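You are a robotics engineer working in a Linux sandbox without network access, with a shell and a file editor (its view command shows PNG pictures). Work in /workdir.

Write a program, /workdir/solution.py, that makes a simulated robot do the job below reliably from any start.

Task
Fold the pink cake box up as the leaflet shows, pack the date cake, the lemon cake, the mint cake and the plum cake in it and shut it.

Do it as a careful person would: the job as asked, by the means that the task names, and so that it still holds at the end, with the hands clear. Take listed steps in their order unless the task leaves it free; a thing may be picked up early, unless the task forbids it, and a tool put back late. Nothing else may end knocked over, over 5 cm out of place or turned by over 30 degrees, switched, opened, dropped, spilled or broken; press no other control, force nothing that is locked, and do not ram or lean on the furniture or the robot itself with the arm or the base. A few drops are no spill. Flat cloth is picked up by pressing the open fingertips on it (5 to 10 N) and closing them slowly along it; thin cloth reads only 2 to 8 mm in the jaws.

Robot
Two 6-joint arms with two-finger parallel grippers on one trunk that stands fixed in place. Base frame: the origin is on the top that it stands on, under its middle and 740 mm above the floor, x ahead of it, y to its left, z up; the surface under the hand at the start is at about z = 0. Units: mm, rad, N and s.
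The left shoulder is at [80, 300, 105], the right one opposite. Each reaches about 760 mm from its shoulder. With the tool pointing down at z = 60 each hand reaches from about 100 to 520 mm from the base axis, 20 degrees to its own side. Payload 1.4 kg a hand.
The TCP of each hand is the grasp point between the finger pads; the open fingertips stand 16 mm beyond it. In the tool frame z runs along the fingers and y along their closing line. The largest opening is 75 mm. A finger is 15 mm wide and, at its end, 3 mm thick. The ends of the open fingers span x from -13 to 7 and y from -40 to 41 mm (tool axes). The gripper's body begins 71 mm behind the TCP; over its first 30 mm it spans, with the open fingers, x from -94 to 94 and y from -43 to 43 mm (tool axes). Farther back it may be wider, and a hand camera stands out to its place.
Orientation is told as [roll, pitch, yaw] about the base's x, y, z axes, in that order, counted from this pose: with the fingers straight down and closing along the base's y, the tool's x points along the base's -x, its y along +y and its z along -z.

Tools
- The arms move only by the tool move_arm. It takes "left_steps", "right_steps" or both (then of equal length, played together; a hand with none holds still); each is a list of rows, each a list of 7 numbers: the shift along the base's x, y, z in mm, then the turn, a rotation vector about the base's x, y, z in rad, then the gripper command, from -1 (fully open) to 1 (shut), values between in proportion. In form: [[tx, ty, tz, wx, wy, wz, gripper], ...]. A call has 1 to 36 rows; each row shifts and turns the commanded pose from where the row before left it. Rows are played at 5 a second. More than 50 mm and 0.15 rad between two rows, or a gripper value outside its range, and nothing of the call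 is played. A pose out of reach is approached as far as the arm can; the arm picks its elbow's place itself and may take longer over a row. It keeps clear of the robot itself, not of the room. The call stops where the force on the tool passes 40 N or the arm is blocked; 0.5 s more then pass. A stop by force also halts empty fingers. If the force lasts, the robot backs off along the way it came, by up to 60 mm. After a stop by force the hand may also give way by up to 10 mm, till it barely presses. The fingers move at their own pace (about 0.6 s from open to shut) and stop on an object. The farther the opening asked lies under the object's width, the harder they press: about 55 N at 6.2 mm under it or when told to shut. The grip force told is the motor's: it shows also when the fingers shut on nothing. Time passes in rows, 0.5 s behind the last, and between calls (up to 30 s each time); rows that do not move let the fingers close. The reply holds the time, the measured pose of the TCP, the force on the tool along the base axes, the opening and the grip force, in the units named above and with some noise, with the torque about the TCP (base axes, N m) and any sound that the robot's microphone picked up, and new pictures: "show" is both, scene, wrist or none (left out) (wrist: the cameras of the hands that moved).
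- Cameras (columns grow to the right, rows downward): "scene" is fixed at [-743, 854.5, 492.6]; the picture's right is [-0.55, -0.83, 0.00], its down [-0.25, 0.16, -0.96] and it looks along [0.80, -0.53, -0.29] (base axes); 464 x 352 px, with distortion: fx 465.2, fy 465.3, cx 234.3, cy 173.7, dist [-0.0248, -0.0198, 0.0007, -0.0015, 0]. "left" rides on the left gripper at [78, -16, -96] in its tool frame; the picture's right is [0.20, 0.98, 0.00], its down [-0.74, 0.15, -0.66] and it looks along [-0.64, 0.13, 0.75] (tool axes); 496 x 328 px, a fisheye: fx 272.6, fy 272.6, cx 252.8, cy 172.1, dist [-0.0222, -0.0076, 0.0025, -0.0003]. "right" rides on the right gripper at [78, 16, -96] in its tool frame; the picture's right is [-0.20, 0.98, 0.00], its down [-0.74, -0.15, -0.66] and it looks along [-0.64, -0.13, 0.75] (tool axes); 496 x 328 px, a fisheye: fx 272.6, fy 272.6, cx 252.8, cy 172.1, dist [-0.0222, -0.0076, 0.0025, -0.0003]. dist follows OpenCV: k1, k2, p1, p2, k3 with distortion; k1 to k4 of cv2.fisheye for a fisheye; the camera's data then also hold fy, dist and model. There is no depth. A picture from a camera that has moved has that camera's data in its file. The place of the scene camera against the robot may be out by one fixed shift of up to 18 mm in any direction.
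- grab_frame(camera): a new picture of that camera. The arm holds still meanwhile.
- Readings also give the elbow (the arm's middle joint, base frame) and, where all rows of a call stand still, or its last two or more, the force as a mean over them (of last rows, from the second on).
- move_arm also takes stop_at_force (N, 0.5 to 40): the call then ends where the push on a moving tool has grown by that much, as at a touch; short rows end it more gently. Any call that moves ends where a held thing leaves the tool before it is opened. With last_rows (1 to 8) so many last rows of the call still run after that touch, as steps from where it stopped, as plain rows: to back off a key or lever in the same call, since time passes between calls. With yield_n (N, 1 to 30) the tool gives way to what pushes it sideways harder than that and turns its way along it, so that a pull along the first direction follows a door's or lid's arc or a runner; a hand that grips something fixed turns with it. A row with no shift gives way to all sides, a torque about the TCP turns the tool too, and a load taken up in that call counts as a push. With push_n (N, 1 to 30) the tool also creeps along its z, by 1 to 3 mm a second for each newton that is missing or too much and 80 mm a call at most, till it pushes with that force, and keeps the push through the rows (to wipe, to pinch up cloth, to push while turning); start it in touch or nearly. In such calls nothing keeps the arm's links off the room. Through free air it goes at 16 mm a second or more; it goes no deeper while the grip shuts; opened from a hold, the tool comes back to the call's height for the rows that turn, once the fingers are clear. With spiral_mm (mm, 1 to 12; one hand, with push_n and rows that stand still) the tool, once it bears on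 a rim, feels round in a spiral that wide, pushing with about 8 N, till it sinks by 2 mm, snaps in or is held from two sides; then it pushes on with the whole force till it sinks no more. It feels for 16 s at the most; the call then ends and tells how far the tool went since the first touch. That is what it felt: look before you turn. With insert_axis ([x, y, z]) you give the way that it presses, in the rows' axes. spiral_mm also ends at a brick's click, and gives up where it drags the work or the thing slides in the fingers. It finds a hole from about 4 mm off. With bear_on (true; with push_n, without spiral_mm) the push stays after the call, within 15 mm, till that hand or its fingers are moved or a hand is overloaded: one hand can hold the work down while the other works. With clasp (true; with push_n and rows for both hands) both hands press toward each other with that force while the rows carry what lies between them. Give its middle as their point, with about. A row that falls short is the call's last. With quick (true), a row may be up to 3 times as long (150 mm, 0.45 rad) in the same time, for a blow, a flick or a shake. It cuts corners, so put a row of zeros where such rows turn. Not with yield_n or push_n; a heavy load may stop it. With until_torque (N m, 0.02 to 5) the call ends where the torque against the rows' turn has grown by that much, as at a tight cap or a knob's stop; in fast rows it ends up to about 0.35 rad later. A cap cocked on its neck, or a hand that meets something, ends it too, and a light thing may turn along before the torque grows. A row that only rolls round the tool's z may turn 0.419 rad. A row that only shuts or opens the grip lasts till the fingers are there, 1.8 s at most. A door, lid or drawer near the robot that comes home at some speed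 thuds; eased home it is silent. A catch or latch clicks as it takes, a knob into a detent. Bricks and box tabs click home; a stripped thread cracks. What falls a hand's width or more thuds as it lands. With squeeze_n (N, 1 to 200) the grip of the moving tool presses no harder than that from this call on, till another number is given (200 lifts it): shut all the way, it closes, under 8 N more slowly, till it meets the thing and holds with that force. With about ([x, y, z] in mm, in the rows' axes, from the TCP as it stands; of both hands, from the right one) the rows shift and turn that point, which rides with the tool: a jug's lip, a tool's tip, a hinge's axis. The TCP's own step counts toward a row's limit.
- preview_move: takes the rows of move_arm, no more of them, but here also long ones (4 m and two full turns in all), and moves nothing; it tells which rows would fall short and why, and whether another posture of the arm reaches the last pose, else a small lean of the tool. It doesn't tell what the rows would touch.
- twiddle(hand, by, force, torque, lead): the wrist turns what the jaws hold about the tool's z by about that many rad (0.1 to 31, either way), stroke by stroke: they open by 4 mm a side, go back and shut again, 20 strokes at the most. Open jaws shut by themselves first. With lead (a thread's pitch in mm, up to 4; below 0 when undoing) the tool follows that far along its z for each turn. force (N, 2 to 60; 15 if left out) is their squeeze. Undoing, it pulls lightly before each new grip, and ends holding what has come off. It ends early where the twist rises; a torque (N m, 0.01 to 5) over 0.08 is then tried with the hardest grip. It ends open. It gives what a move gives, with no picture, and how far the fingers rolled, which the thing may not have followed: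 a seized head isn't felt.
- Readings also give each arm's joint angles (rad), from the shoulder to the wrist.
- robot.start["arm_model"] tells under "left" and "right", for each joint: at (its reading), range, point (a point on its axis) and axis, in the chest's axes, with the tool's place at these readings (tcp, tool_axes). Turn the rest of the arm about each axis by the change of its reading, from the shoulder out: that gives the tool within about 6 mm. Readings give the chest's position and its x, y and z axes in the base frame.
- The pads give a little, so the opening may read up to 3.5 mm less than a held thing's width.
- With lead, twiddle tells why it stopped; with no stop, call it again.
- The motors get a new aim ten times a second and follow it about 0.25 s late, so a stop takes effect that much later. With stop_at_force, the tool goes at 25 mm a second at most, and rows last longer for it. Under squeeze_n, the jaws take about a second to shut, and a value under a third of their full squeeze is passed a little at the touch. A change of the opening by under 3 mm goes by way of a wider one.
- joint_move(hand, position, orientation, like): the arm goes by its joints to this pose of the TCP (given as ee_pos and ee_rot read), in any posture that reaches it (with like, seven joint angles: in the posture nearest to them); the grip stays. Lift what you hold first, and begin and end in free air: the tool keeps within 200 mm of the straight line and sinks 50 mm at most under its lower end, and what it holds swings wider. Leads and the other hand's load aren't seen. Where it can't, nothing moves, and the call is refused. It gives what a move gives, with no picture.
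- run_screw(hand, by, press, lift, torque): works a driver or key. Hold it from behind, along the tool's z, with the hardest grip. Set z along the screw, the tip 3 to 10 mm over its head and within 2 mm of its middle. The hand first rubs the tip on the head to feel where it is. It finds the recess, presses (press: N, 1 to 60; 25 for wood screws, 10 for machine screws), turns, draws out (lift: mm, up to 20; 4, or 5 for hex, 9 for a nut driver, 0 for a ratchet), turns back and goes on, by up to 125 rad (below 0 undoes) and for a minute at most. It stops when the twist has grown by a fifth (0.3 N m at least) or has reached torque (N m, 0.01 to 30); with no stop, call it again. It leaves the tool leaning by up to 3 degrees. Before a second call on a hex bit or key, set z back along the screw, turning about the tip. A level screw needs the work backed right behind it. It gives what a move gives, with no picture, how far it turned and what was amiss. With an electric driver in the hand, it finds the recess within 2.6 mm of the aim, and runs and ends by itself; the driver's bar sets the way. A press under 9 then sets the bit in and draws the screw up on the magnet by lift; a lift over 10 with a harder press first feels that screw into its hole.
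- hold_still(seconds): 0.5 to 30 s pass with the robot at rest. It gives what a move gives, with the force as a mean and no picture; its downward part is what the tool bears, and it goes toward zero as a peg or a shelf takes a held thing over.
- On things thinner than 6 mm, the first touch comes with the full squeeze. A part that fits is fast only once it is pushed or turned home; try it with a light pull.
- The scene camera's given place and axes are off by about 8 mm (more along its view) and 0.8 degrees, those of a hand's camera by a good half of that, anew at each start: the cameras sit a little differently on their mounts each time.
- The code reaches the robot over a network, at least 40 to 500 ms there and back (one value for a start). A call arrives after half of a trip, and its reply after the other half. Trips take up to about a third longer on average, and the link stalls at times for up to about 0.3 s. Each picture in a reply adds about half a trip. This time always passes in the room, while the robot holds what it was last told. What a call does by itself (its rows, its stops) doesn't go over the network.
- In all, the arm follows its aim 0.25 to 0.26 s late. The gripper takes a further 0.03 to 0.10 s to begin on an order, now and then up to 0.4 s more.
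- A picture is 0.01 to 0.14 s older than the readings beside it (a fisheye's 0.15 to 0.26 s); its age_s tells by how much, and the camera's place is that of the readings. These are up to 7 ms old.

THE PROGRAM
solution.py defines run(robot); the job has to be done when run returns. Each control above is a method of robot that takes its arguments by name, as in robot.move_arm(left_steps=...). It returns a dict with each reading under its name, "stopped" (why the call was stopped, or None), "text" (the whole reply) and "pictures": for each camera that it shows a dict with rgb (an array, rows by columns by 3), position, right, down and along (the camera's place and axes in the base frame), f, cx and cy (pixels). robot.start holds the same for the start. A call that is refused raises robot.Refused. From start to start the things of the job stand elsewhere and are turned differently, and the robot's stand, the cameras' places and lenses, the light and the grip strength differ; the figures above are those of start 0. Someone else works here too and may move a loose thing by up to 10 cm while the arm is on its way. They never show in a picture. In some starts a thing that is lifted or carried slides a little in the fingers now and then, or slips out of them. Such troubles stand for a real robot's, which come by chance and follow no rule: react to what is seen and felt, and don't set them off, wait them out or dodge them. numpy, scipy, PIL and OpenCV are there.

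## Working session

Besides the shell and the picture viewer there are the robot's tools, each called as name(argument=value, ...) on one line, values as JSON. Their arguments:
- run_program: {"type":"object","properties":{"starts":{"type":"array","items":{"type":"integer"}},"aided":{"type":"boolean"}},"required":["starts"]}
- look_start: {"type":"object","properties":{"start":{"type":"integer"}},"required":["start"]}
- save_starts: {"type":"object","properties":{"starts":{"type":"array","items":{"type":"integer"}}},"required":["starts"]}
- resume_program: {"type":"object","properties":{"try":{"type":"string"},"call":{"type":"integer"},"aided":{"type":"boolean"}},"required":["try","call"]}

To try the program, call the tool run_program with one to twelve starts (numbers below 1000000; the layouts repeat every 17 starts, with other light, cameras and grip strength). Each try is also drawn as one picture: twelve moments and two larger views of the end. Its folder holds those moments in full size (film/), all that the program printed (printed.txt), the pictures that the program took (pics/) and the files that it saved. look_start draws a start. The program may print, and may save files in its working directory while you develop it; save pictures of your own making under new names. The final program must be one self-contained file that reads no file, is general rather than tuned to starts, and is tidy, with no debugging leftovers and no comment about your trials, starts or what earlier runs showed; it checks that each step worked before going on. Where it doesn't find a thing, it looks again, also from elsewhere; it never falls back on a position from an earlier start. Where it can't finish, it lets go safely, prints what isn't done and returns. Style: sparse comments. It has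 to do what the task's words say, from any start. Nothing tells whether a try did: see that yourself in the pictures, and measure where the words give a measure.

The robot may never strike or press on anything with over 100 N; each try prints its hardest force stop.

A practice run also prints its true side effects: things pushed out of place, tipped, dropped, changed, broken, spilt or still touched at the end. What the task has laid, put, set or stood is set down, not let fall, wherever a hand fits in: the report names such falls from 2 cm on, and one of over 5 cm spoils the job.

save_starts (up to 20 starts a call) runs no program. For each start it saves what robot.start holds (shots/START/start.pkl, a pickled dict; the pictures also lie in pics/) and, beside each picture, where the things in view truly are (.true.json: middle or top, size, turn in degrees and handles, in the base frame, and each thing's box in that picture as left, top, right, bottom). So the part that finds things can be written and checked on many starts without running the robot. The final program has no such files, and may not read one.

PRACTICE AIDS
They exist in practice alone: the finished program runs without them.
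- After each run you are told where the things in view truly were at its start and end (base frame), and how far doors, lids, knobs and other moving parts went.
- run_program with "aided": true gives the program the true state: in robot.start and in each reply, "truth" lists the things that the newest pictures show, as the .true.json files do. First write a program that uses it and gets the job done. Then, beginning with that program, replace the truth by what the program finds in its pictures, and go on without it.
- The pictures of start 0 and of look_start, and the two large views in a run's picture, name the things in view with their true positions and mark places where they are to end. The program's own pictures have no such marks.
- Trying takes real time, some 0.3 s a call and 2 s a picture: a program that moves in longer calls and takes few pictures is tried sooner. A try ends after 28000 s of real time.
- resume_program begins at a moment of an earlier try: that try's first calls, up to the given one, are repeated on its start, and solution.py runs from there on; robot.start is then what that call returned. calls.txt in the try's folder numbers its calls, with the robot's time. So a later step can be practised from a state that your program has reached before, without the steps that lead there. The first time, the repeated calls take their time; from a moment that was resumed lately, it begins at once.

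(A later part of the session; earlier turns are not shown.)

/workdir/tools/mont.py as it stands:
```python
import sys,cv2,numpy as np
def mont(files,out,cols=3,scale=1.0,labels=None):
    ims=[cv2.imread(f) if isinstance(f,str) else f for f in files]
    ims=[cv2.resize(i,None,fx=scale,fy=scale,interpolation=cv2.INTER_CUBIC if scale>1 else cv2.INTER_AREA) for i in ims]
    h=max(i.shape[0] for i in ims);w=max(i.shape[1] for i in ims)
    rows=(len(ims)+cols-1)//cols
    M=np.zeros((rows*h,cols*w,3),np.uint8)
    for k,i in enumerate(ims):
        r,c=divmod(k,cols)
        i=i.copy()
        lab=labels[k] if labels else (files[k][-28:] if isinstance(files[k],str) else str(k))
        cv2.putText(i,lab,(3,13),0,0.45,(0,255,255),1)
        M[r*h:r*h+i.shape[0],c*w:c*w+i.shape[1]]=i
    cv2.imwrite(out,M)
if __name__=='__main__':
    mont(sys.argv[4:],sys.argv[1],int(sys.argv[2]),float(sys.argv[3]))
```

```bash
cd /workdir && cat src/room.py src/plan.py src/ways.py
```

```text
# Spheres that cover the hand (x, y, z, radius in the tool's frame; last column: which finger it rides on)
HAND_SPHERES = np.array(
    [(x, f * y, z, r, f) for f in (1, -1) for x, y, z, r in (
        (-3, 2, 11, 5), (-8, 3, -1, 10), (-4, 6, -20, 11), (-28, 5, -22, 12), (-4, 9, -44, 14), (-52, 7, -48, 15))]
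    + [(x, y, -80, 26, 0) for x in (-12, -72) for y in (-22, 22)]
    + [(-44, 0, -125, 38, 0), (20, 0, -108, 12, 0), (48, 0, -102, 14, 0)], float)
ARM_RADII = vec(34, 34, 34, 46, 42, 32, 32, 42, 40, 38)
RADII = np.r_[HAND_SPHERES[:, 3], 19, ARM_RADII]
FINGERS = 12


def spheres(side, q, opening):
    """Middles of the spheres that cover an arm; the first FINGERS of them are the fingers."""
    T, points, axes = forward(side, q)
    local = np.vstack([HAND_SPHERES, (78, -16 * SIGN[side], -96, 0, 0)])
    local = local[:, :3] + Y * local[:, 4:] * np.asarray(opening, float)[..., None, None] / 2
    _, shoulder, elbow, wrist, hand, _ = np.moveaxis(points, -2, 0)
    fore = (wrist - elbow) / np.hypot(FORE, FORE_RISE)
    knee = elbow + 60 * fore + 45 * np.cross(fore, axes[..., 1, :])
    links = ([shoulder + s * (elbow - shoulder) for s in (0.3, 0.52, 0.74, 1)] + [knee + s * (wrist - knee) for s in (0, 0.35, 0.65, 1)]
             + [hand, hand + 55 * SIGN[side] * axes[..., 4, :]])
    return np.concatenate([local @ np.swapaxes(T[..., :3, :3], -1, -2) + T[..., None, :3, 3], np.stack(links, -2)], -2)


def from_segment(p, a, b):
    s = np.clip(dot(p - a, b - a) / dot(b - a, b - a), 0, 1)
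    return norm(p - a - s[..., None] * (b - a))


def from_block(p, low, high):
    d = np.maximum(low - p, p - high)
    return norm(np.maximum(d, 0)) + np.minimum(d.max(-1), 0)


def from_stand(p):
    """Distance from the mast and the arms' feet."""
    parts = [from_segment(p, vec(0, 0, 0), vec(0, 0, 60)) - 46, from_segment(p, vec(0, 0, 60), vec(-230, 0, 700)) - 28]
    return np.min(parts + [from_segment(p, foot * (1, 1, 0), foot) - 46 for foot in FOOT.values()], 0)


LEAFLET = vec(210, 96.5, 265)
RIDGE = 48.0


def from_leaflet(p, T):
    x, y, z = np.moveaxis(apply(inv(T), p), -1, 0)
    section, ridge = np.stack([y, z], -1), vec(RIDGE, LEAFLET[2] + 15)
    d = np.minimum(*(from_segment(section, vec(s * LEAFLET[1], 0), ridge) for s in (1, -1)))
    d = np.where(z < np.interp(y, [-LEAFLET[1], RIDGE, LEAFLET[1]], [0, ridge[1], 0]), -d, d)
    d = np.stack([d, np.abs(x) - LEAFLET[0]], -1)
    return norm(np.maximum(d, 0)) + np.minimum(d.max(-1), 0)


def from_panels(p, angles, names):
    """Distance of points in the box's frame from the named panels."""
    frames = panel_frames(angles)
    d = np.full(p.shape[:-1], np.inf)
    for name in names:
        outline = np.array(PANELS[name][3])
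        d = np.minimum(d, from_block(apply(inv(frames[name]), p), vec(*outline.min(0), 0), vec(*outline.max(0), CARD)))
    return d


def between_arms(a, b):
    return (norm(a[..., :, None, :] - b[..., None, :, :]) - RADII[:, None] - RADII).min((-1, -2))


BOARD = vec(85, 85, 31)
CORNERS = np.array([(1, 1, 0), (-1, 1, 0), (-1, -1, 0), (1, -1, 0)], float)


class Room:
    """What stands on the table. The table itself is taken to reach only as far as things stand on it."""

    def __init__(self, leaflet, board, blank):
        self.leaflet, self.board = leaflet, board
        feet = [foot + 55 * CORNERS for foot in (*FOOT.values(), 0 * X)]
        ground = [apply(leaflet, CORNERS * LEAFLET), apply(board, CORNERS * BOARD), apply(blank, CORNERS * (140, 128, 0)), *feet]
        self.edges = ConvexHull(np.vstack(ground)[:, :2]).equations

    def beyond(self, p):
        return (p[..., :2] @ self.edges[:, :2].T + self.edges[:, 2]).max(-1)

    def from_board(self, p):
        return from_block(apply(inv(self.board), p), -BOARD, BOARD)

    def for_arm(self, P, busy=True):
        """Least clearance of an arm's spheres; busy fingers may touch the table and the board."""
        d = np.minimum(from_leaflet(P, self.leaflet) - 8, 150 - self.beyond(P))
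        d[..., :-10] = np.minimum(d[..., :-10], from_stand(P[..., :-10, :]))
        d[..., -7:] = np.minimum(d[..., -7:], from_stand(P[..., -7:, :]))
        low = np.minimum(P[..., 2], self.from_board(P))
        if busy:
            low[..., :FINGERS] = np.inf
        return (np.minimum(d, low) - RADII).min(-1)

    def for_box(self, B, points):
        """Least clearance of the box; flat card slides under the stand and may overhang a little."""
        p = apply(B, points)
        d = np.minimum(np.minimum(from_leaflet(p, self.leaflet) - 4, self.from_board(p)), 70 - self.beyond(p))
        return np.minimum(d, np.where(points[:, 2] > 5, from_stand(p), np.inf)).min(-1)


class Task:
    """A piece of work on the box: ways for the working hand to choose from, and spots where the other may hold it down."""

    def __init__(self, ways, states, spots=None, press=(0, 0, -12), spot_costs=0.0):
        self.ways, self.states, self.spots, self.press, self.spot_costs = ways, states, spots, vec(*press), spot_costs
        self.points = np.unique(np.vstack([rim_points(angles) for angles in states]), axis=0)


def ease(room, side, T, openings, forces):
    """How well (mm) an arm gets through rows of poses while it exerts the forces, and its spheres."""
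    q, reach = inverse(side, T)
    margin, P = 200 * reach.min(-1), np.zeros(T.shape[:-2] + (len(RADII), 3))
    ok = margin > 0
    if ok.any():
        q, T = q[ok], T[ok]
        tips = T[..., :3, 3] + T[..., :3, :3] @ TIP
        bend = dot(jacobian(side, q, tips)[..., :3], np.broadcast_to(forces, ok.shape + tips.shape[1:])[ok][..., None, :]) / STIFFNESS
        P[ok] = spheres(side, q, openings)
        spare = np.minimum(q + bend - Q_LO, Q_HI - q - bend).min(-1)
        margin[ok] = np.min([200 * reach[ok], 200 * spare + 15, 300 * (0.44 - np.hypot(bend[..., 1:4].sum(-1), bend[..., 4])),
                             room.for_arm(P[ok]), np.where(tips[..., 2] < 10, 25 - room.beyond(tips), np.inf)], (0, -1))
    return margin, P


def way_ease(room, side, B, way):
    keys = way.keys()
    forces = np.array([w['force'] for w in keys.points])
    return ease(room, side, B[..., None, :, :] @ keys.poses(), keys.openings(), forces @ np.swapaxes(B[..., :3, :3], -1, -2))


def pointing(side, p, tilt, sway=0, roll=0):
    """Tool poses with the fingertip at points p, tilted away from the arm's foot and swayed sideways (degrees)."""
    out = p - FOOT[side]
    R = rot(-tilt * DEG * Y) @ rot(sway * DEG * X) @ rot(roll * DEG * Z) @ DOWN
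    T = flat(p[..., 0], p[..., 1], np.arctan2(out[..., 1], out[..., 0])) @ pose(-R @ TIP, R)
    T[..., 2, 3] += p[..., 2]
    return T


HOLDS = [(tilt, sway, roll) for tilt in (14, 27, 38, 0, -12) for sway in (0, 20, -20) for roll in (0, 80, -80)]
ENOUGH = 25.0


def best_hold(room, side, B, task, other):
    """The best pose in which an arm holds the box down beside the other arm's spheres."""
    T = np.concatenate([pointing(side, apply(B, task.spots), *hold) for hold in HOLDS])
    above = pose(60 * Z) @ T
    margin, P = ease(room, side, np.stack([T, above], 1), 0, vec(B[:3, :3] @ task.press, 0 * Z))
    ok = margin > 0
    if not ok.any():
        return margin.max(), None
    T, P, margin = T[ok], P[ok, 0], margin[ok]
    margin = np.minimum(margin, between_arms(P[:, None], other).min(-1))
    local = apply(inv(B), P)
    for angles in task.states:
        margin = np.minimum(margin, (from_panels(local, angles, raised_panels(angles)) - RADII).min(-1) + 8)
    awkward = np.concatenate([np.full(len(task.spots), abs(tilt - 14) / 12 + abs(sway) / 10 + abs(roll) / 50) + task.spot_costs
                              for tilt, sway, roll in HOLDS])[ok]
    best = np.argmax(np.minimum(margin, ENOUGH) - awkward)
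    return margin[best], T[best]


def options(room, B, task):
    """For each place of the box, the scores of all (side, way) pairs."""
    clear = room.for_box(B, task.points) + 8
    scores = np.full((len(B), 2, len(task.ways)), -np.inf)
    for i, side in enumerate(SIGN):
        limit = clear
        if task.spots is not None:
            far = norm((apply(B, task.spots) - FOOT[OTHER[side]])[..., :2])
            limit = np.minimum(clear, np.minimum(610 - far, far - 140).max(-1))
        ok = limit > 0
        for k, way in enumerate(task.ways):
            scores[ok, i, k] = np.minimum(np.minimum(way_ease(room, side, B[ok], way)[0], limit[ok]), ENOUGH) - way.cost
    return scores


class Plan:
    def __init__(self, score=-np.inf, B=None, side=None, way=None, hold=None):
        self.score, self.B, self.side, self.way, self.hold = score, B, side, way, hold


def plan_at(room, B, task, scores=None, floor=-10.0, tries=8):
    scores = options(room, B[None], task)[0] if scores is None else scores
    best = Plan()
    for index in np.argsort(-scores, None)[:tries]:
        score, side, way = scores.flat[index], list(SIGN)[index // len(task.ways)], task.ways[index % len(task.ways)]
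        if score <= max(best.score, floor, -way.cost):
            continue
        hold = None
        if task.spots is not None:
            margin, hold = best_hold(room, OTHER[side], B, task, way_ease(room, side, B[None], way)[1][0])
            score = min(score, margin - way.cost) if margin > 0 else -np.inf
        if score > best.score:
            best = Plan(score, B, side, way, hold)
    return best


def places_near(B, rng, n=6000):
    """Other places for the box, the nearest first, and the effort to get there."""
    shift = rng.normal(size=(n, 3)) * (1, 1, 0.006) * rng.uniform(15, 130, (n, 1))
    effort = norm(shift[:, :2]) + 200 * np.abs(shift[:, 2])
    shift, pivot = shift[np.argsort(effort)], pose(-80 * X)
    return B @ pivot @ flat(*shift.T) @ inv(pivot), np.sort(effort)


def plan_elsewhere(room, B, task, rng, passable=lambda B: True):
    places, effort = places_near(B, rng)
    ok = room.for_box(places, task.points) > 0
    places, toll = places[ok], effort[ok] / 25
    best, worth = Plan(), -np.inf
    for i in range(0, len(places), 120):
        if worth > ENOUGH - 3 - toll[i]:
            break
        scores = options(room, places[i:i + 120], task)
        hopes = scores.max((1, 2)) - toll[i:i + 120]
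        for k in np.argsort(-hopes)[:5]:
            if hopes[k] > worth and passable(places[i + k]):
                plan = plan_at(room, places[i + k], task, scores[k], worth + toll[i + k], 3)
                if plan.score - toll[i + k] > worth:
                    best, worth = plan, plan.score - toll[i + k]
    return best


def slide_path(B0, B1, spot):
    a, b, turn = apply(B0, spot), apply(B1, spot), wrap(heading(B1) - heading(B0))
    s = np.linspace(0, 1, int(norm(b - a) / 25 + abs(turn) / 0.12) + 2)
    return flat(*(a + s[:, None] * (b - a)).T[:2], heading(B0) + s * turn) @ pose(-spot * (1, 1, 0))


DRAG = 11.0


def plan_slide(room, B0, B1, angles, spots):
    """An arm and its way to drag the box by two fingertips pressed on a flat panel."""
    points, best = rim_points(angles), Plan()
    raised = raised_panels(angles)
    for spot in spots:
        path = slide_path(B0, B1, spot)
        clear = room.for_box(path, points)
        if clear.min() < min(clear[0], 4) - 2:
            continue
        for side in SIGN:
            middle = path[len(path) // 2]
            holds = [(tilt, 0, 0) for tilt in (14, 27, 0, -12)] + [(0, 0, 80), (0, 0, -80)]
            local = inv(middle) @ np.array([pointing(side, apply(middle, spot), *hold) for hold in holds])
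            T = np.concatenate([path @ local[:, None], pose(60 * Z) @ path[[0, -1]] @ local[:, None]], 1)
            margin, P = ease(room, side, T, WIDE, -DRAG * Z)
            margin = np.minimum(margin, (from_panels(apply(inv(B0), P[:, 0]), angles, raised) - RADII).min(-1) + 4)
            k = np.argmax(np.minimum(margin, ENOUGH) - np.arange(len(holds)) / 2)
            score = min(margin[k], ENOUGH) + norm(apply(B1, spot) - apply(B0, spot)) / 20
            if margin[k] > 3 and score > best.score:
                tips = np.array([apply(pose, TIP) for pose in T[k, :-2]])
                pull = 0.45 * DRAG * unit(tips[-1] - tips[0])
                way = Way(T[k, 0, :3, :3], WIDE).to(tips[0] + 60 * Z).to(tips[0] + 6 * Z).to(tips[0], -DRAG * Z, speed=8)
                for tip, R in zip(tips[1:], T[k, 1:, :3, :3]):
                    way.to(tip, pull - DRAG * Z, R=R, speed=12)
                best = Plan(score, B1, side, way.to(force=pull - DRAG * Z).to(force=-DRAG * Z).to().to(tips[-1] + 60 * Z, speed=30))
    return best


def find_route(clearance, start, goal, rng):
    """Postures that lead from start to goal in straight joint moves, as clear of things as can be."""
    def judge(routes):
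        s = np.linspace(0, 1, 11)[:, None]
        q = routes[:, :-1, None] + s * (routes[:, 1:, None] - routes[:, :-1, None])
        q = q.reshape(len(routes), -1, 6)
        away = [norm((q - end) * JOINT_SWEEP) for end in (start, goal)]
        need = np.minimum(np.minimum(ends[0] + 0.12 * away[0], ends[1] + 0.12 * away[1]) - 3, ENOUGH)
        return np.maximum(need - clearance(q), 0).max(-1), norm(np.diff(routes, axis=1) * JOINT_SWEEP).sum(-1)

    ends = clearance(np.array([start, goal]))
    best = np.linspace(start, goal, 5)
    lack = judge(best[None])[0][0]
    if lack <= 0:
        return [goal], 0
    for spread in 0.25, 0.6, 0.9, 0.4, 0.25, 0.15, 0.08, 0.05:
        noise = rng.normal(size=(70, 5, 6)) * rng.uniform(0, 1, (70, 5, 1)) + rng.normal(size=(70, 1, 6))
        noise[0] = noise[:, 0] = noise[:, -1] = 0
        routes = best + noise * spread * rng.uniform(0.2, 1, (70, 1, 1)) * (0.5, 0.8, 0.8, 0.8, 0.4, 0.5)
        routes[:, 1:-1] = np.clip(routes[:, 1:-1], ROUTE_LO, ROUTE_HI)
        lacks, lengths = judge(routes)
        k = np.argmin(60 * lacks + lengths)
        best, lack = routes[k], lacks[k]
    return list(best[1:]), lack


JOINT_SWEEP = vec(350, 350, 350, 220, 160, 70)
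ROUTE_LO, ROUTE_HI = vec(-2.4, -0.9, 0.55, -0.6, 0.6, -2.0), vec(2.4, 1.6, 2.9, 1.5, 2.55, 2.0)


TORQUE = 130.0
FLAPS = {'side+': (48, 0, 'base'), 'side-': (48, 0, 'base'), 'wing+': (38.5, -14, 'lid'), 'wing-': (38.5, 14, 'lid'), 'tuck': (40, 0, 'lid')}


def lean(t, flip, pitch=0):
    """In a crease's frame: the jaws close across the crease, the fingers point inward by t and toward the camera's side by pitch."""
    return rot(-t * DEG * X) @ rot(np.pi * flip * Z) @ rot(pitch * DEG * Y) @ DOWN


def arc(a):
    return vec(0, np.cos(a * DEG), np.sin(a * DEG)), vec(0, -np.sin(a * DEG), np.cos(a * DEG))


def corner_drop(pitch):
    return 6 * abs(np.sin(pitch * DEG))


def pry_way(w, flip, pitch, push=11.0, t=6.0, top=38):
    """The outer finger's pad presses on the edge of the flat panel and takes it up by friction."""
    low = corner_drop(pitch) * Z
    way = Way(lean(t, flip, pitch), WIDE, 1 - 2 * flip).to((0, w + 10, 70)).to((0, w + 10, 10)).to((w + 9) * Y + low, (0, 0, -3), speed=8)
    way.to((w - 3) * Y + low, (0, -3, -2)).to(force=(0, -push, -2))
    for a in np.linspace(0, top, 8)[1:]:
        out, up = arc(a)
        way.to(w * out - 4 * Y + low, min(a / 20, 1) * TORQUE / w * up - np.interp(a, [24, 40], [push, 0.6 * push]) * out, speed=max(8, w / 6))
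    return way


def sweep_way(w, flip, pitch, top=134, t=12.0, push=5.0, depth=14):
    low = corner_drop(pitch) * Z
    way = Way(lean(t, flip, pitch), 40, 1 - 2 * flip).to((0, w + 12, 30)).to((w + 9) * Y + low, (0, 0, -1), speed=10)
    way.to((w - 3) * Y + low, (0, -push, 0))
    for a in [10, 22, 34, *np.linspace(45, top, int((top - 45) / 12) + 2)]:
        out, up = arc(a)
        r = w - np.interp(a, [10, 60], [0, depth])
        way.to(r * out - 1.5 * up + 1.5 * Z + low, TORQUE * min(0.4 + a / 40, 0.8 + a / 300) / r * up - np.interp(a, [25, 60], [push, 0]) * out)
    return way


def relax_way(w, flip, pitch, top=134, t=12.0, depth=14):
    way = Way(lean(t, flip, pitch), 40, 1 - 2 * flip)
    for s in 0.75, 0.5, 0.25, 0:
        out, up = arc(top - 66 * (1 - s))
        way.to((w - depth) * out - 1.5 * up + (1.5 + corner_drop(pitch)) * Z, s * TORQUE / (w - depth) * up, speed=15)
    return way.to((0, 24, w + 25), speed=30)


def spots_on(name, inset=16, step=24):
    corners = np.array(PANELS[name][3])
    low, high = corners.min(0) + inset, corners.max(0) - inset
    xs, ys = (np.linspace(a, b, int((b - a) / step) + 1) for a, b in zip(low, high))
    return np.array([(x, y, CARD) for x in xs for y in ys])


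def flap_task(name, angles, top):
    w, middle, parent = FLAPS[name]
    ways = [(pry_way(w, flip, pitch) + sweep_way(w, flip, pitch, top)).placed(crease(name, middle)).offered((flip, pitch), cost)
            for flip in (0, 1) for pitch, cost in ((15, 0), (30, 2), (0, 4), (-20, 5), (-35, 7))]
    spots, H = spots_on(parent), crease(name, middle)
    aside = np.abs(apply(inv(H), spots)[:, 0])
    keep = (aside < 45) & ((spots[:, 0] < -165) | (name != 'tuck'))
    return Task(ways, [dict(angles, **{name: a}) for a in (45, 90, top)], spots[keep], 5.5 * H[:3, 1] - 17 * Z, aside[keep] / 10)
```

```bash
cd /workdir && cat src/hands.py src/job.py src/dev.py src/t1.py
```

```text
class Hands:
    """Both arms at the table: getting about, holding the box down and sliding it to where a task can be done."""

    def __init__(self, robot):
        self.robot, self.rng = robot, np.random.default_rng(0)
        self.arms = {side: Arm(robot, side) for side in SIGN}
        self.room = self.B = None
        self.angles = dict.fromkeys(PANELS, 0.0)
        self.holding = None
        self.packed = []

    def clearance(self, side, q, opening, avoid=None):
        P, other = spheres(side, q, opening), self.arms[OTHER[side]]
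        avoid = spheres(other.side, other.q, other.opening)[None] if avoid is None else avoid
        box = (from_panels(apply(inv(self.B), P), self.angles, raised_panels(self.angles)) - RADII).min(-1)
        tucked = norm((P[..., :-10, :] - FOOT[side])[..., :2]).min(-1) - 20
        return np.min([self.room.for_arm(P, busy=False), box + 5, tucked, *(between_arms(P, a) for a in avoid)], 0)

    def travel(self, arm, q, opening):
        route, lack = find_route(lambda q: self.clearance(arm.side, q, max(opening, arm.opening)), arm.q, q, self.rng)
        if lack > 14:
            raise Trouble(f'the {arm.side} arm finds no free route')
        arm.swing(route, opening)

    def approach(self, arm, way):
        w = way.points[0]
        self.travel(arm, inverse(arm.side, tool_pose(w))[0], 0 if w['shut'] else w['opening'])

    def clear_for(self, side, way):
        """Takes the other arm out of the way."""
        arm, keys = self.arms[OTHER[side]], way.keys()
        q = np.vstack([inverse(side, keys.poses())[0], self.arms[side].q])
        avoid = spheres(side, np.vstack([q, (q[0] + q[-1]) / 2]), WIDE)
        if min(between_arms(spheres(arm.side, arm.q, arm.opening), a) for a in avoid) > 40:
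            return
        spots = [FOOT[arm.side] + (r * np.cos(az), r * np.sin(az), z) for az in np.arange(-2.2, 2.3, 0.2) for r in (170, 240, 330) for z in (-15, 30)]
        q, reach = inverse(arm.side, np.concatenate([pointing(arm.side, np.array(spots), 10, 0, roll) for roll in (0, 80, -80)]))
        q = q[reach > 0.05]
        worth = 20 * np.minimum(self.clearance(arm.side, q, arm.opening, avoid), 45) - norm((q - arm.q) * JOINT_SWEEP)
        self.travel(arm, q[worth.argmax()], arm.at['opening'])

    def let_go(self):
        if self.holding:
            arm, self.holding = self.holding, None
            arm.follow(Way(points=[arm.at]).to(force=0.7 * arm.at['force'] * Z).to().to(arm.at['p'] * (1, 1, 0) + 63 * Z, speed=30))

    def hold(self, arm, T, press):
        tip = apply(T, TIP)
        way = Way(T[:3, :3]).to(tip + 60 * Z).to(tip + 8 * Z).to(tip, -3 * Z, speed=8).to(force=press * Z).to(force=self.B[:3, :3] @ press)
        self.clear_for(arm.side, way)
        self.approach(arm, way)
        self.holding = arm
        arm.follow(way)

    def drag_spots(self):
        spots = [(-216, 0), (-216, 35), (-216, -35), (-255, 0), (-170, 0)] if self.angles['lid'] + self.angles['back'] < 6 else []
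        if not self.packed:
            spots += [(0, 0), (-35, 0), (35, 0), (0, 30), (0, -30)]
        return [vec(x, y, CARD) for x, y in spots]

    def arrange(self, task):
        """A plan for the task; the box is first slid to another place if it cannot be done where it lies."""
        self.let_go()
        for attempt in range(5):
            plan = plan_at(self.room, self.B, task)
            if plan.score >= 9 - 3 * attempt:
                return plan
            def slide(B):
                return plan_slide(self.room, self.B, B, self.angles, self.drag_spots())
            better = plan_elsewhere(self.room, self.B, task, self.rng, lambda B: slide(B).way)
            if better.score > plan.score + 3:
                move = slide(better.B)
                self.note('slide', move)
                arm = self.arms[move.side]
                self.clear_for(arm.side, move.way)
                self.approach(arm, move.way)
                arm.follow(move.way)
                self.B = move.B
                self.see(arm)
            elif plan.way:
                return plan
        raise Trouble('no place was found where both hands reach the box')

    def begin(self, task):
        plan = self.arrange(task)
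        self.note('plan', plan)
        way = plan.way.placed(self.B)
        if plan.hold is None:
            self.clear_for(plan.side, way)
        else:
            self.hold(self.arms[OTHER[plan.side]], plan.hold, task.press)
        self.approach(self.arms[plan.side], way)
        self.see(self.arms[plan.side])
        return self.arms[plan.side], plan.way.style


class Job(Hands):
    def raise_flap(self, name, top=134):
        w, middle, _ = FLAPS[name]
        arm, style = self.begin(flap_task(name, self.angles, top))
        for push in 11, 11, 12, 13:
            if self.angles[name] > 6:
                break
            H = self.B @ crease(name, middle)
            way = pry_way(w, *style, push)
            arm.follow(way.to(way.last['p'] + 4 * Y).to((0, w + 12, 35), speed=30)[1:].placed(H))
            self.see(arm)
        H = self.B @ crease(name, middle)
        arm.follow(sweep_way(w, *style, top).placed(H))
        self.robot.hold_still(seconds=8)
        self.see(arm)
        arm.follow(relax_way(w, *style, top).placed(H))
        self.see(arm)

import pickle, glob, os, traceback
np.set_printoptions(precision=1, suppress=True, linewidth=170)
NAMES = {'right side': 'side+', 'left side': 'side-', 'right front ear': 'fear+', 'left front ear': 'fear-', 'right back ear': 'bear+', 'left back ear': 'bear-', 'front wall': 'front', 'wall top': 'top', 'inner wall': 'inner', 'back wall': 'back', 'lid': 'lid', 'right lid wing': 'wing+', 'left lid wing': 'wing-', 'tuck flap': 'tuck'}

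def xyh(B): return '(%.0f,%.0f,%.0f)' % (B[0, 3], B[1, 3], heading(B) / DEG)

class Spy:
    """wraps the robot: logs calls, keeps the truth"""
    def __init__(s, robot):
        s.robot = robot; s.start = robot.start; s.Refused = robot.Refused
        s.quiet = False; s.n = 0; s.log = []; s.known = {}; s.things = {}; s.B = None; s.marks = {}
        s.see(s.start)
    def __getattr__(s, name):
        def call(**kw):
            r = getattr(s.robot, name)(**kw); s.n += 1
            s.log.append(dict(r, n=s.n, call=name))
            extra = [l for l in r['text'].split('\n') if not l.startswith(('right_', 'left_', 'chest', 'time', 'left joints', 'right joints', 'stops so far')) and 'picture' not in l.lower() and not l.startswith(('truth', 'truly'))]
            if extra and name != 'grab_frame': print('   #%d' % s.n, *[e[:200] for e in extra][:3])
            if r.get('pictures'): s.see(r)
            return r
        return call
    def see(s, r):
        o = []
        for t in r.get('truth', []):
            s.things[t['name']] = t
            if t['name'] == 'pink cake box':
                B = flat(*t['centre'][:2], (t['yaw'] - 90) * DEG)
                if s.B is None or xyh(B) != xyh(s.B) or t.get('tilt'): o.insert(0, f"box {xyh(B)}" + (f" tilt {t['tilt']}" if t.get('tilt') else ''))
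                s.B = B
            elif 'now' in t:
                k = NAMES.get(t['name'][14:], t['name'])
                if abs(t['now'] - s.known.get(k, 0)) > 0.9: o.append(f"{k}:{t['now']:.0f}")
                s.known[k] = t['now']
        if o and not s.quiet: print('   #%d truth' % s.n, ', '.join(o))

class Dev(Job):
    def __init__(s, robot):
        s.spy = Spy(robot)
        Job.__init__(s, s.spy)
        s.L, s.R = s.arms['left'], s.arms['right']
    known = property(lambda s: s.spy.known)
    def survey(s):
        T = s.spy.things; t = T['cake box leaflet']
        c = np.array([T[n + ' cake']['centre'] for n in ('date', 'lemon', 'mint', 'plum')]); m = c.mean(0); v = c[0] - m
        s.B = s.spy.B
        s.room = Room(flat(*t['centre'][:2], t['yaw'] * DEG), flat(m[0], m[1], np.arctan2(v[1], v[0]) + np.pi / 4), s.B)
    def see(s, *cams):
        for c in cams: s.spy.grab_frame(camera=getattr(c, 'side', c))
        s.B = s.spy.B; s.angles.update(s.known)
    def note(s, tag, plan):
        print(tag, xyh(plan.B), plan.side, plan.way.style, round(plan.score), '' if plan.hold is None else 'hold %s %s' % (apply(inv(plan.B) @ plan.hold, TIP), plan.hold[:3, 2]))
    def mark(s, tag):
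        print('MARK', tag, s.spy.n, {k: round(v) for k, v in s.known.items() if abs(v) > 1.5})
        own = {k: v for k, v in s.__dict__.items() if k not in ('robot', 'spy', 'arms', 'L', 'R', 'holding')}
        s.spy.marks[tag] = pickle.dumps(dict(n=s.spy.n, known=dict(s.known), things=dict(s.spy.things), B=s.spy.B, holding=s.holding and s.holding.side, own=dict(own, room=s.room.__dict__),
                                arms={h: {k: v for k, v in a.__dict__.items() if k != 'robot'} for h, a in s.arms.items()}))
    def resume(s, run, tag):
        m = pickle.loads(pickle.load(open(glob.glob(f'/workdir/runs/{run:03d}_*')[0] + '/marks.pkl', 'rb'))[tag])
        s.spy.n, s.spy.known, s.spy.things, s.spy.B = m['n'], m['known'], m['things'], m['B']
        for h, a in s.arms.items(): a.__dict__.update(m['arms'][h])
        s.__dict__.update(m['own']); s.room = Room.__new__(Room); s.room.__dict__.update(m['own']['room']); s.holding = m['holding'] and s.arms[m['holding']]
    def rep(s, arm, H, tag=''):
        w = arm.at; p = apply(inv(H), arm.tip(w['finger']))
        print('   #%d' % s.spy.n, tag, 'tip', p, 'err', p - apply(inv(H), w['p']), 'F', (H[:3, :3].T @ arm.force).round(), 'o', arm.opening, 'g', arm.reply[arm.side + '_grip_force'])
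    def stepwise(s, arm, way, H, cuts=None, cams=None):
        cuts = range(1, len(way.points)) if cuts is None else cuts
        for i, j in zip([0, *cuts], [*cuts, None]):
            arm.follow(way[i:j].placed(H)); s.rep(arm, H); s.see(*(cams or [arm]))

def run(robot):
    d = Dev(robot)
    try: main(d)
    except Exception: print(traceback.format_exc()[-1200:])
    finally:
        pickle.dump(d.spy.log, open('log.pkl', 'wb')); pickle.dump(d.spy.marks, open('marks.pkl', 'wb')); print(' ' * 3000)

def main(d):
    d.survey()
    for name in 'side+', 'side-':
        d.raise_flap(name)
    d.mark('sides')
    for name in 'wing+', 'wing-', 'tuck':
        d.raise_flap(name, 160); d.mark(name)
```

```bash
cd /workdir && cat runs/035_start1/printed.txt | cut -c1-260 | head -70; cat runs/035_start1/calls.txt | cut -c1-150 | head -30; ls runs/035_start1 runs/035_start1/pics | head -60
```

```text
   #0 truth box (316,192,13)
plan (316,192,13) left (0, 15) 25 hold [-14.1 -65.5   3. ] [ 0.2  0.4 -0.9]
   #6 truth box (317,192,13), side+:1
   #8 truth box (317,192,12)
   #10 truth box (318,191,12)
   #12 truth box (320,190,11)
   #15 truth box (324,187,9) tilt 5, side+:7, side-:5, back:1, wing-:2
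   #17 truth side-:0, side+:0, wing-:1
plan (324,187,9) right (1, -20) 17 hold [-14.1  65.5   3. ] [ 0.4 -0.1 -0.9]
   #21 left hand out of reach, approached as far as the arm can: row 7 (row 7: the arm would meet the robot's body; short by 13.0 mm and 0.052 rad)
   #23 truth wing+:1
   #25 truth box (325,189,9), side+:2
   #27 truth box (325,190,9)
   #29 truth box (325,191,9)
   #31 truth box (327,195,10)
   #34 truth box (327,197,10), side-:5
   #36 truth side-:0
MARK sides 36 {'side+': 2}
slide (325,114,14) right None 30 
   #40 right hand out of reach, approached as far as the arm can: row 3 (row 3: the arm would meet the robot's body; short by 18.0 mm and 0.0 rad)
slide (336,104,11) left None 30 
   #42 right hand out of reach, approached as far as the arm can: row 7 (row 7: the arm would meet the robot's body; short by 3.0 mm and 0.017 rad)
   #43 left hand out of reach, approached as far as the arm can: row 6 (row 6: the arm would meet the other arm; short by 5.0 mm and 0.017 rad)
   #44 left hand out of reach, approached as far as the arm can: row 2 (row 2: the arm would meet the other arm; short by 8.0 mm and 0.0 rad)
slide (318,121,18) left None 30 
   #46 right hand out of reach, approached as far as the arm can: row 1 (row 1: the arm would meet the other arm; short by 32.0 mm and 0.105 rad)
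   #47 left hand out of reach, approached as far as the arm can: row 1 (row 1: the arm would meet the robot's body; short by 14.0 mm and 0.035 rad)
   #48 left hand out of reach, approached as far as the arm can: row 2 (row 2: the arm would meet the robot's body; short by 32.0 mm and 0.0 rad)
slide (324,108,11) right None 30 
   #51 right hand out of reach, approached as far as the arm can: row 5 (row 5: the arm would meet the other arm; short by 39.0 mm and 0.052 rad)
   #52 right hand out of reach, approached as far as the arm can: row 3 (row 3: the arm would meet the other arm; short by 37.0 mm and 0.017 rad)
slide (332,112,8) left None 29 
   #56 left hand out of reach, approached as far as the arm can: row 7 (row 7: the arm would meet the other arm; short by 22.0 mm and 0.052 rad)
   #57 truth box (327,196,10)
Traceback (most recent call last):
  File "solution.py", line 980, in run
    try: main(d)
         ~~~~^^^
  File "solution.py", line 991, in main
    d.raise_flap(name, 160); d.mark(name)
    ~~~~~~~~~~~~^^^^^^^^^^^
  File "solution.py", line 894, in raise_flap
    arm, style = self.begin(flap_task(name, self.angles, top))
                 ~~~~~~~~~~^^^^^^^^^^^^^^^^^^^^^^^^^^^^^^^^^^^
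  File "solution.py", line 879, in begin
    plan = self.arrange(task)
  File "solution.py", line 876, in arrange
    raise Trouble('no place was found where both hands reach the box')
<run_path>.Trouble: no place was found where both hands reach the box

                                                                                                                                                                                                                                                                    
1 6.0 s move_arm
2 8.4 s move_arm
3 9.7 s move_arm
4 10.0 s grab_frame
5 14.5 s move_arm
6 14.8 s grab_frame
7 19.0 s move_arm
8 19.3 s grab_frame
9 23.6 s move_arm
10 23.8 s grab_frame
11 28.1 s move_arm
12 28.3 s grab_frame
13 33.3 s move_arm
14 42.0 s hold_still
15 42.3 s grab_frame
16 44.4 s move_arm
17 44.6 s grab_frame
18 47.1 s move_arm
19 49.4 s move_arm
20 51.4 s move_arm
21 53.6 s move_arm
22 55.7 s move_arm
23 56.0 s grab_frame
24 60.5 s move_arm
25 60.7 s grab_frame
26 65.2 s move_arm
27 65.5 s grab_frame
28 69.7 s move_arm
29 70.0 s grab_frame
30 74.4 s move_arm
runs/035_start1:
calls.txt
film
film.png
log.pkl
marks.pkl
pics
printed.txt
solution.py

runs/035_start1/pics:
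000_left.json
000_left.png
000_right.json
000_right.png
000_scene.json
000_scene.png
005_left.json
005_left.png
008_left.json
008_left.png
010_left.json
010_left.png
013_left.json
013_left.png
015_left.json
015_left.png
020_left.json
020_left.png
022_left.json
022_left.png
030_right.json
030_right.png
033_right.json
033_right.png
035_right.json
035_right.png
038_right.json
038_right.png
040_right.json
040_right.png
045_right.json
045_right.png
047_right.json
047_right.png
054_right.json
054_right.png
059_left.json
059_left.png
064_left.json
064_left.png
069_right.json
069_right.png
074_left.json
074_left.png
```

```bash
cd /workdir && cat runs/033_start1/printed.txt | cut -c1-200 | head -70; ls runs/033_start1; cat src/prim.py; ls old old/*
```

```text
   #0 truth box [316.0, 192.0, 2.0] 103.0 tilt 0
stroke 13 reached 10.1 left 0.2
stroke 17 reached 12.4 left -0.0
stroke 21 reached 14.9 left -0.0
stroke 26 reached 1.8 left 1.8
stroke 36 reached 30.8 left 12.5
                                                                                                                                                                                                        
calls.txt
film
film.png
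log.pkl
marks.pkl
pics
printed.txt
solution.py

TORQUE = 130.0

def lean(t, flip, pitch=0):
    """in a crease's frame: fingers point inward by t"""
    return rot(-t * DEG * X) @ rot(pitch * DEG * Y) @ rot(np.pi * flip * Z) @ DOWN

def arc(a):
    return vec(0, np.cos(a * DEG), np.sin(a * DEG)), vec(0, -np.sin(a * DEG), np.cos(a * DEG))

def pry_way(w, flip, top=36, push=8.0, pitch=0, err=0):
    R = lambda t: lean(t + err, flip, pitch)
    way = Way(R(10), w + 2, 1 - 2 * flip).to((0, w + 10, 70)).to((0, w + 10, 8)).to((0, w + 9, 0), (0, 0, -3), speed=8)
    way.to((0, w - 3, 0), (0, -3, -2)).to(force=(0, -push - 1, -2)).to(force=(0, -push - 1, -8), R=R(5))
    for a, t in (4, -1), (12, -4), (20, -12), (28, -20), (36, -28):
        out, up = arc(a)
        way.to(w * out - 4 * Y, min(a / 20, 1) * TORQUE / w * up - push * out, R=R(t))
    return way

def sweep_way(w, flip, top=134, t=15, push=5.0, pitch=0, depth=14, torque=TORQUE, o=40):
    way = Way(lean(t, flip, pitch), o, 1 - 2 * flip).to((0, w + 12, 25)).to((0, w + 9, 0), (0, 0, -2), speed=8)
    way.to((0, w, 0), (0, -push, -1))
    for a in [8, 16, 25, 35, *np.linspace(45, top, int((top - 45) / 12) + 2)]:
        out, up = arc(a)
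        r = w - np.interp(a, [10, 60], [0, depth])
        way.to(r * out - 1.5 * up + 1.5 * Z, torque * min(0.4 + a / 40, 0.8 + a / 300) / r * up - np.interp(a, [25, 60], [push, 0]) * out, speed=max(8, w / 6))
    return way

def back_way(arm, H, w, a1, a2, depth=14):
    way = Way(H[:3, :3].T @ arm.at['R'], arm.at['opening'], arm.at['finger'])
    for a in np.linspace(a1, a2, 5)[1:]:
        out, up = arc(a)
        way.to((w - depth) * out - 1.5 * up + 1.5 * Z, TORQUE / (w - depth) * up * (a - a2) / (a1 - a2), speed=15)
    return way.to(way.last['p'] * (1, 0, 0) + (0, max(0, w * out[1]) + 8, w + 25), speed=30).placed(H)

def best_flip(arm, H, make):
    return max((make(f).placed(H) for f in (0, 1)), key=lambda way: inverse(arm.side, way.poses())[1].min())

def goto(d, arm, w, z=90):
    """up, over and to a waypoint"""
    p = arm.at['p']
    if p[2] < z - 25: d.follow(arm, Way(arm.at['R'], arm.at['opening'], arm.at['finger']).to(p).to((p[0], p[1], z - 20)))
    d.swing(arm, [tool_pose(w)], w['opening'])

def pin(d, arm, p, tilt, az=None, F=18, roll=0, o=40, side_tilt=0):
    p = apply(d.B, p); v = p - FOOT[arm.side]
    az = np.arctan2(v[1], v[0]) / DEG if az is None else az
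    way = Way(tool(p, az, tilt, roll)[:3, :3], o).to(p + 70 * Z).to(p + 6 * Z).to(p, (0, 0, -3), speed=8).to(p, (0, 0, -F))
    goto(d, arm, way.points[0]); d.follow(arm, way); d.rep(arm, d.B, 'pin')

def unpin(d, arm):
    w = arm.at
    d.follow(arm, Way(w['R'], w['opening']).to(w['p']).to(w['p'] + 75 * Z))

def part(way, i, j=None):
    one = Way(None); one.points = way.points[i:j]
    return one

def stepwise(d, arm, way, H, cuts, name=None):
    for i, j in zip([0, *cuts], [*cuts, None]):
        d.follow(arm, part(way, i, j), show='wrist'); d.rep(arm, H, str((H[:3, :3].T @ arm.at['force']).round()))
old:
src1

old/src1:
LIB
box.py
cam.py
dev.py
kin.py
prim.py
prim2.py
t1.py
t2.py
t3.py
t4.py
t5.py
t6.py
t7.py
t8.py
t9.py
```

View /workdir/start0/pics/000_scene.png

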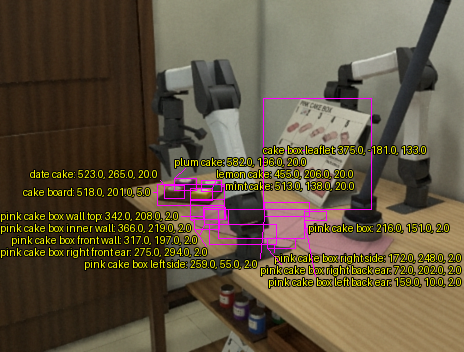

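View /workdir/runs/035_start1/film.png

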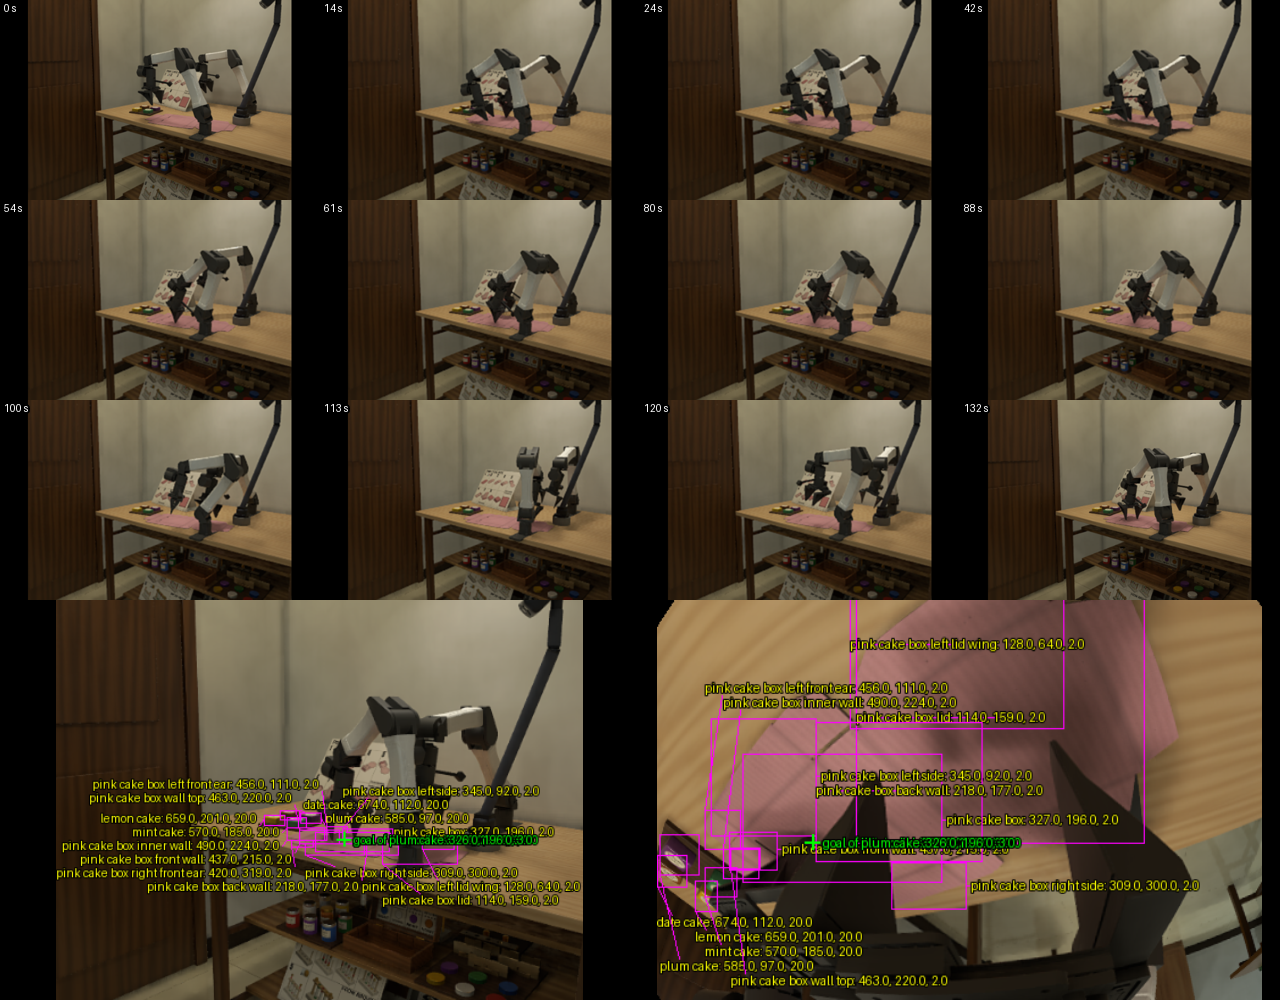

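```bash
cd /workdir && python3 tools/mont.py view/a.png 3 1 runs/035_start1/pics/{005_left,008_left,020_left,030_right,033_right,045_right}.png; tail -40 runs/033_start1/solution.py; tail -40 runs/032_start1/solution.py
```

```text
    way = Way(tool(p, az, tilt, roll)[:3, :3], o).to(p + 70 * Z).to(p + 6 * Z).to(p, (0, 0, -3), speed=8).to(p, (0, 0, -F))
    goto(d, arm, way.points[0]); d.follow(arm, way); d.rep(arm, d.B, 'pin')

def unpin(d, arm):
    w = arm.at
    d.follow(arm, Way(w['R'], w['opening']).to(w['p']).to(w['p'] + 75 * Z))

def part(way, i, j=None):
    one = Way(None); one.points = way.points[i:j]
    return one

def stepwise(d, arm, way, H, cuts, name=None):
    for i, j in zip([0, *cuts], [*cuts, None]):
        d.follow(arm, part(way, i, j), show='wrist'); d.rep(arm, H, str((H[:3, :3].T @ arm.at['force']).round()))

def stroke(d, L, top, t=6, pitch=0, push=10, o=75, name='side+', w=48, hold=0):
    H = d.B @ crease(name, 0); z0 = 6 * abs(np.sin(pitch * DEG))
    def make(flip):
        way = Way(lean(t, flip, pitch), o, 1 - 2 * flip).to((0, w + 8, 10)).to((0, w + 6, z0), (0, 0, -3), speed=8)
        way.to((0, w - 3, z0), (0, -3, -2)).to(force=(0, -push, -2))
        for a in np.linspace(0, top, int(top / 5) + 2)[1:]:
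            out, up = arc(a)
            way.to(w * out - 4 * Y + z0 * Z, min(a / 20, 1) * TORQUE / w * up - push * out)
        return way
    way = best_flip(L, H, make)
    if L.at['p'][2] > 50: goto(d, L, dict(way.points[0], p=way.points[0]['p'] + 40 * Z), 0)
    d.follow(L, way, show='wrist'); a = d.known[name]
    if hold: d.spy.hold_still(seconds=hold)
    back = Way(H[:3, :3].T @ L.at['R'], o, L.at['finger']).to((0, w - 4, z0 + 4 + top / 4), (0, -push / 2, 0), speed=4).to((0, w, z0 + 2 + top / 4)).to((0, w + 8, z0 + 2 + top / 4))
    d.follow(L, back.placed(H), show='wrist')
    print('stroke', top, 'reached', a, 'left', d.known[name])

def main(d):
    L, R = d.L, d.R
    d.resume(22, 'pin'); d.spy.quiet = True
    for top, hold in (13, 0), (17, 0), (21, 0), (26, 0), (36, 0):
        stroke(d, L, top, hold=hold)
    if d.known['side+'] < 3:
        for top, hold in (17, 0), (24, 0), (36, 0):
            stroke(d, L, top, hold=hold, pitch=15)
def unpin(d, arm):
    w = arm.at
    d.follow(arm, Way(w['R'], w['opening']).to(w['p']).to(w['p'] + 75 * Z))

def part(way, i, j=None):
    one = Way(None); one.points = way.points[i:j]
    return one

def stepwise(d, arm, way, H, cuts, name=None):
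    for i, j in zip([0, *cuts], [*cuts, None]):
        d.follow(arm, part(way, i, j), show='wrist'); d.rep(arm, H, str((H[:3, :3].T @ arm.at['force']).round()))

def trial(d, L, t, pitch=0, yaw=0, push=5, down=2, o=75, name='side+', w=48, step=1.5):
    H = d.B @ crease(name, 0); z0 = 6 * abs(np.sin(pitch * DEG)); e = 6 * abs(np.sin(yaw * DEG))
    def make(flip):
        R = rot(-t * DEG * X) @ rot(pitch * DEG * Y) @ rot((np.pi * flip + yaw * DEG) * Z) @ DOWN
        way = Way(R, o, 1 - 2 * flip).to((0, w + e + 12, 30)).to((0, w + e + 12, 8)).to((0, w + e + 10, z0), (0, 0, -3), speed=8)
        way.to((0, w + e - 3, z0), (0, -3, -2)).to(force=(0, -9, -2)).to(force=(0, -9, -down)).to(force=(0, -push, 0))
        for a in np.arange(3, 19, step):
            out, up = arc(a)
            way.to(w * out + (e - 4) * Y + z0 * Z, min(a / 20, 1) * TORQUE / w * up - push * out)
        return way
    way = best_flip(L, H, make)
    goto(d, L, way.points[0], 0); d.follow(L, part(way, 0, 7))
    p0 = last = apply(inv(H), L.tip(L.at['finger']))
    for i in range(7, len(way.points)):
        d.follow(L, part(way, i, i + 1))
        p = apply(inv(H), L.tip(L.at['finger']))
        if p[1] < p0[1] - 8: break
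        last = p
    else: print('held')
    d.follow(L, Way(H[:3, :3].T @ L.at['R'], o, L.at['finger']).to((0, w - 10, 30)).to((0, w - 10, 3), (0, 0, -4)).to((0, w - 10, 30)).placed(H), show='wrist')
    print('lean', t, 'pitch', pitch, 'yaw', yaw, 'push', push, 'down', down, 'tip', p0, 'rise', round(last[2] - p0[2], 1), 'left', d.known[name])

def main(d):
    L, R = d.L, d.R
    d.resume(22, 'pin'); d.spy.quiet = True
    for a in [(6,), (3,), (9,), (5, 15), (5, -15), (5, 35), (5, -35), (5, 0, 8), (5, 0, -8), (5, 20, 20), (5, 20, -20), (5, -20, 20), (5, -20, -20), (5, 0, 0, 5, 20), (20, 0, 0, 5, 20)]:
        try: trial(d, L, *a)
        except Trouble as e: print(e)
```

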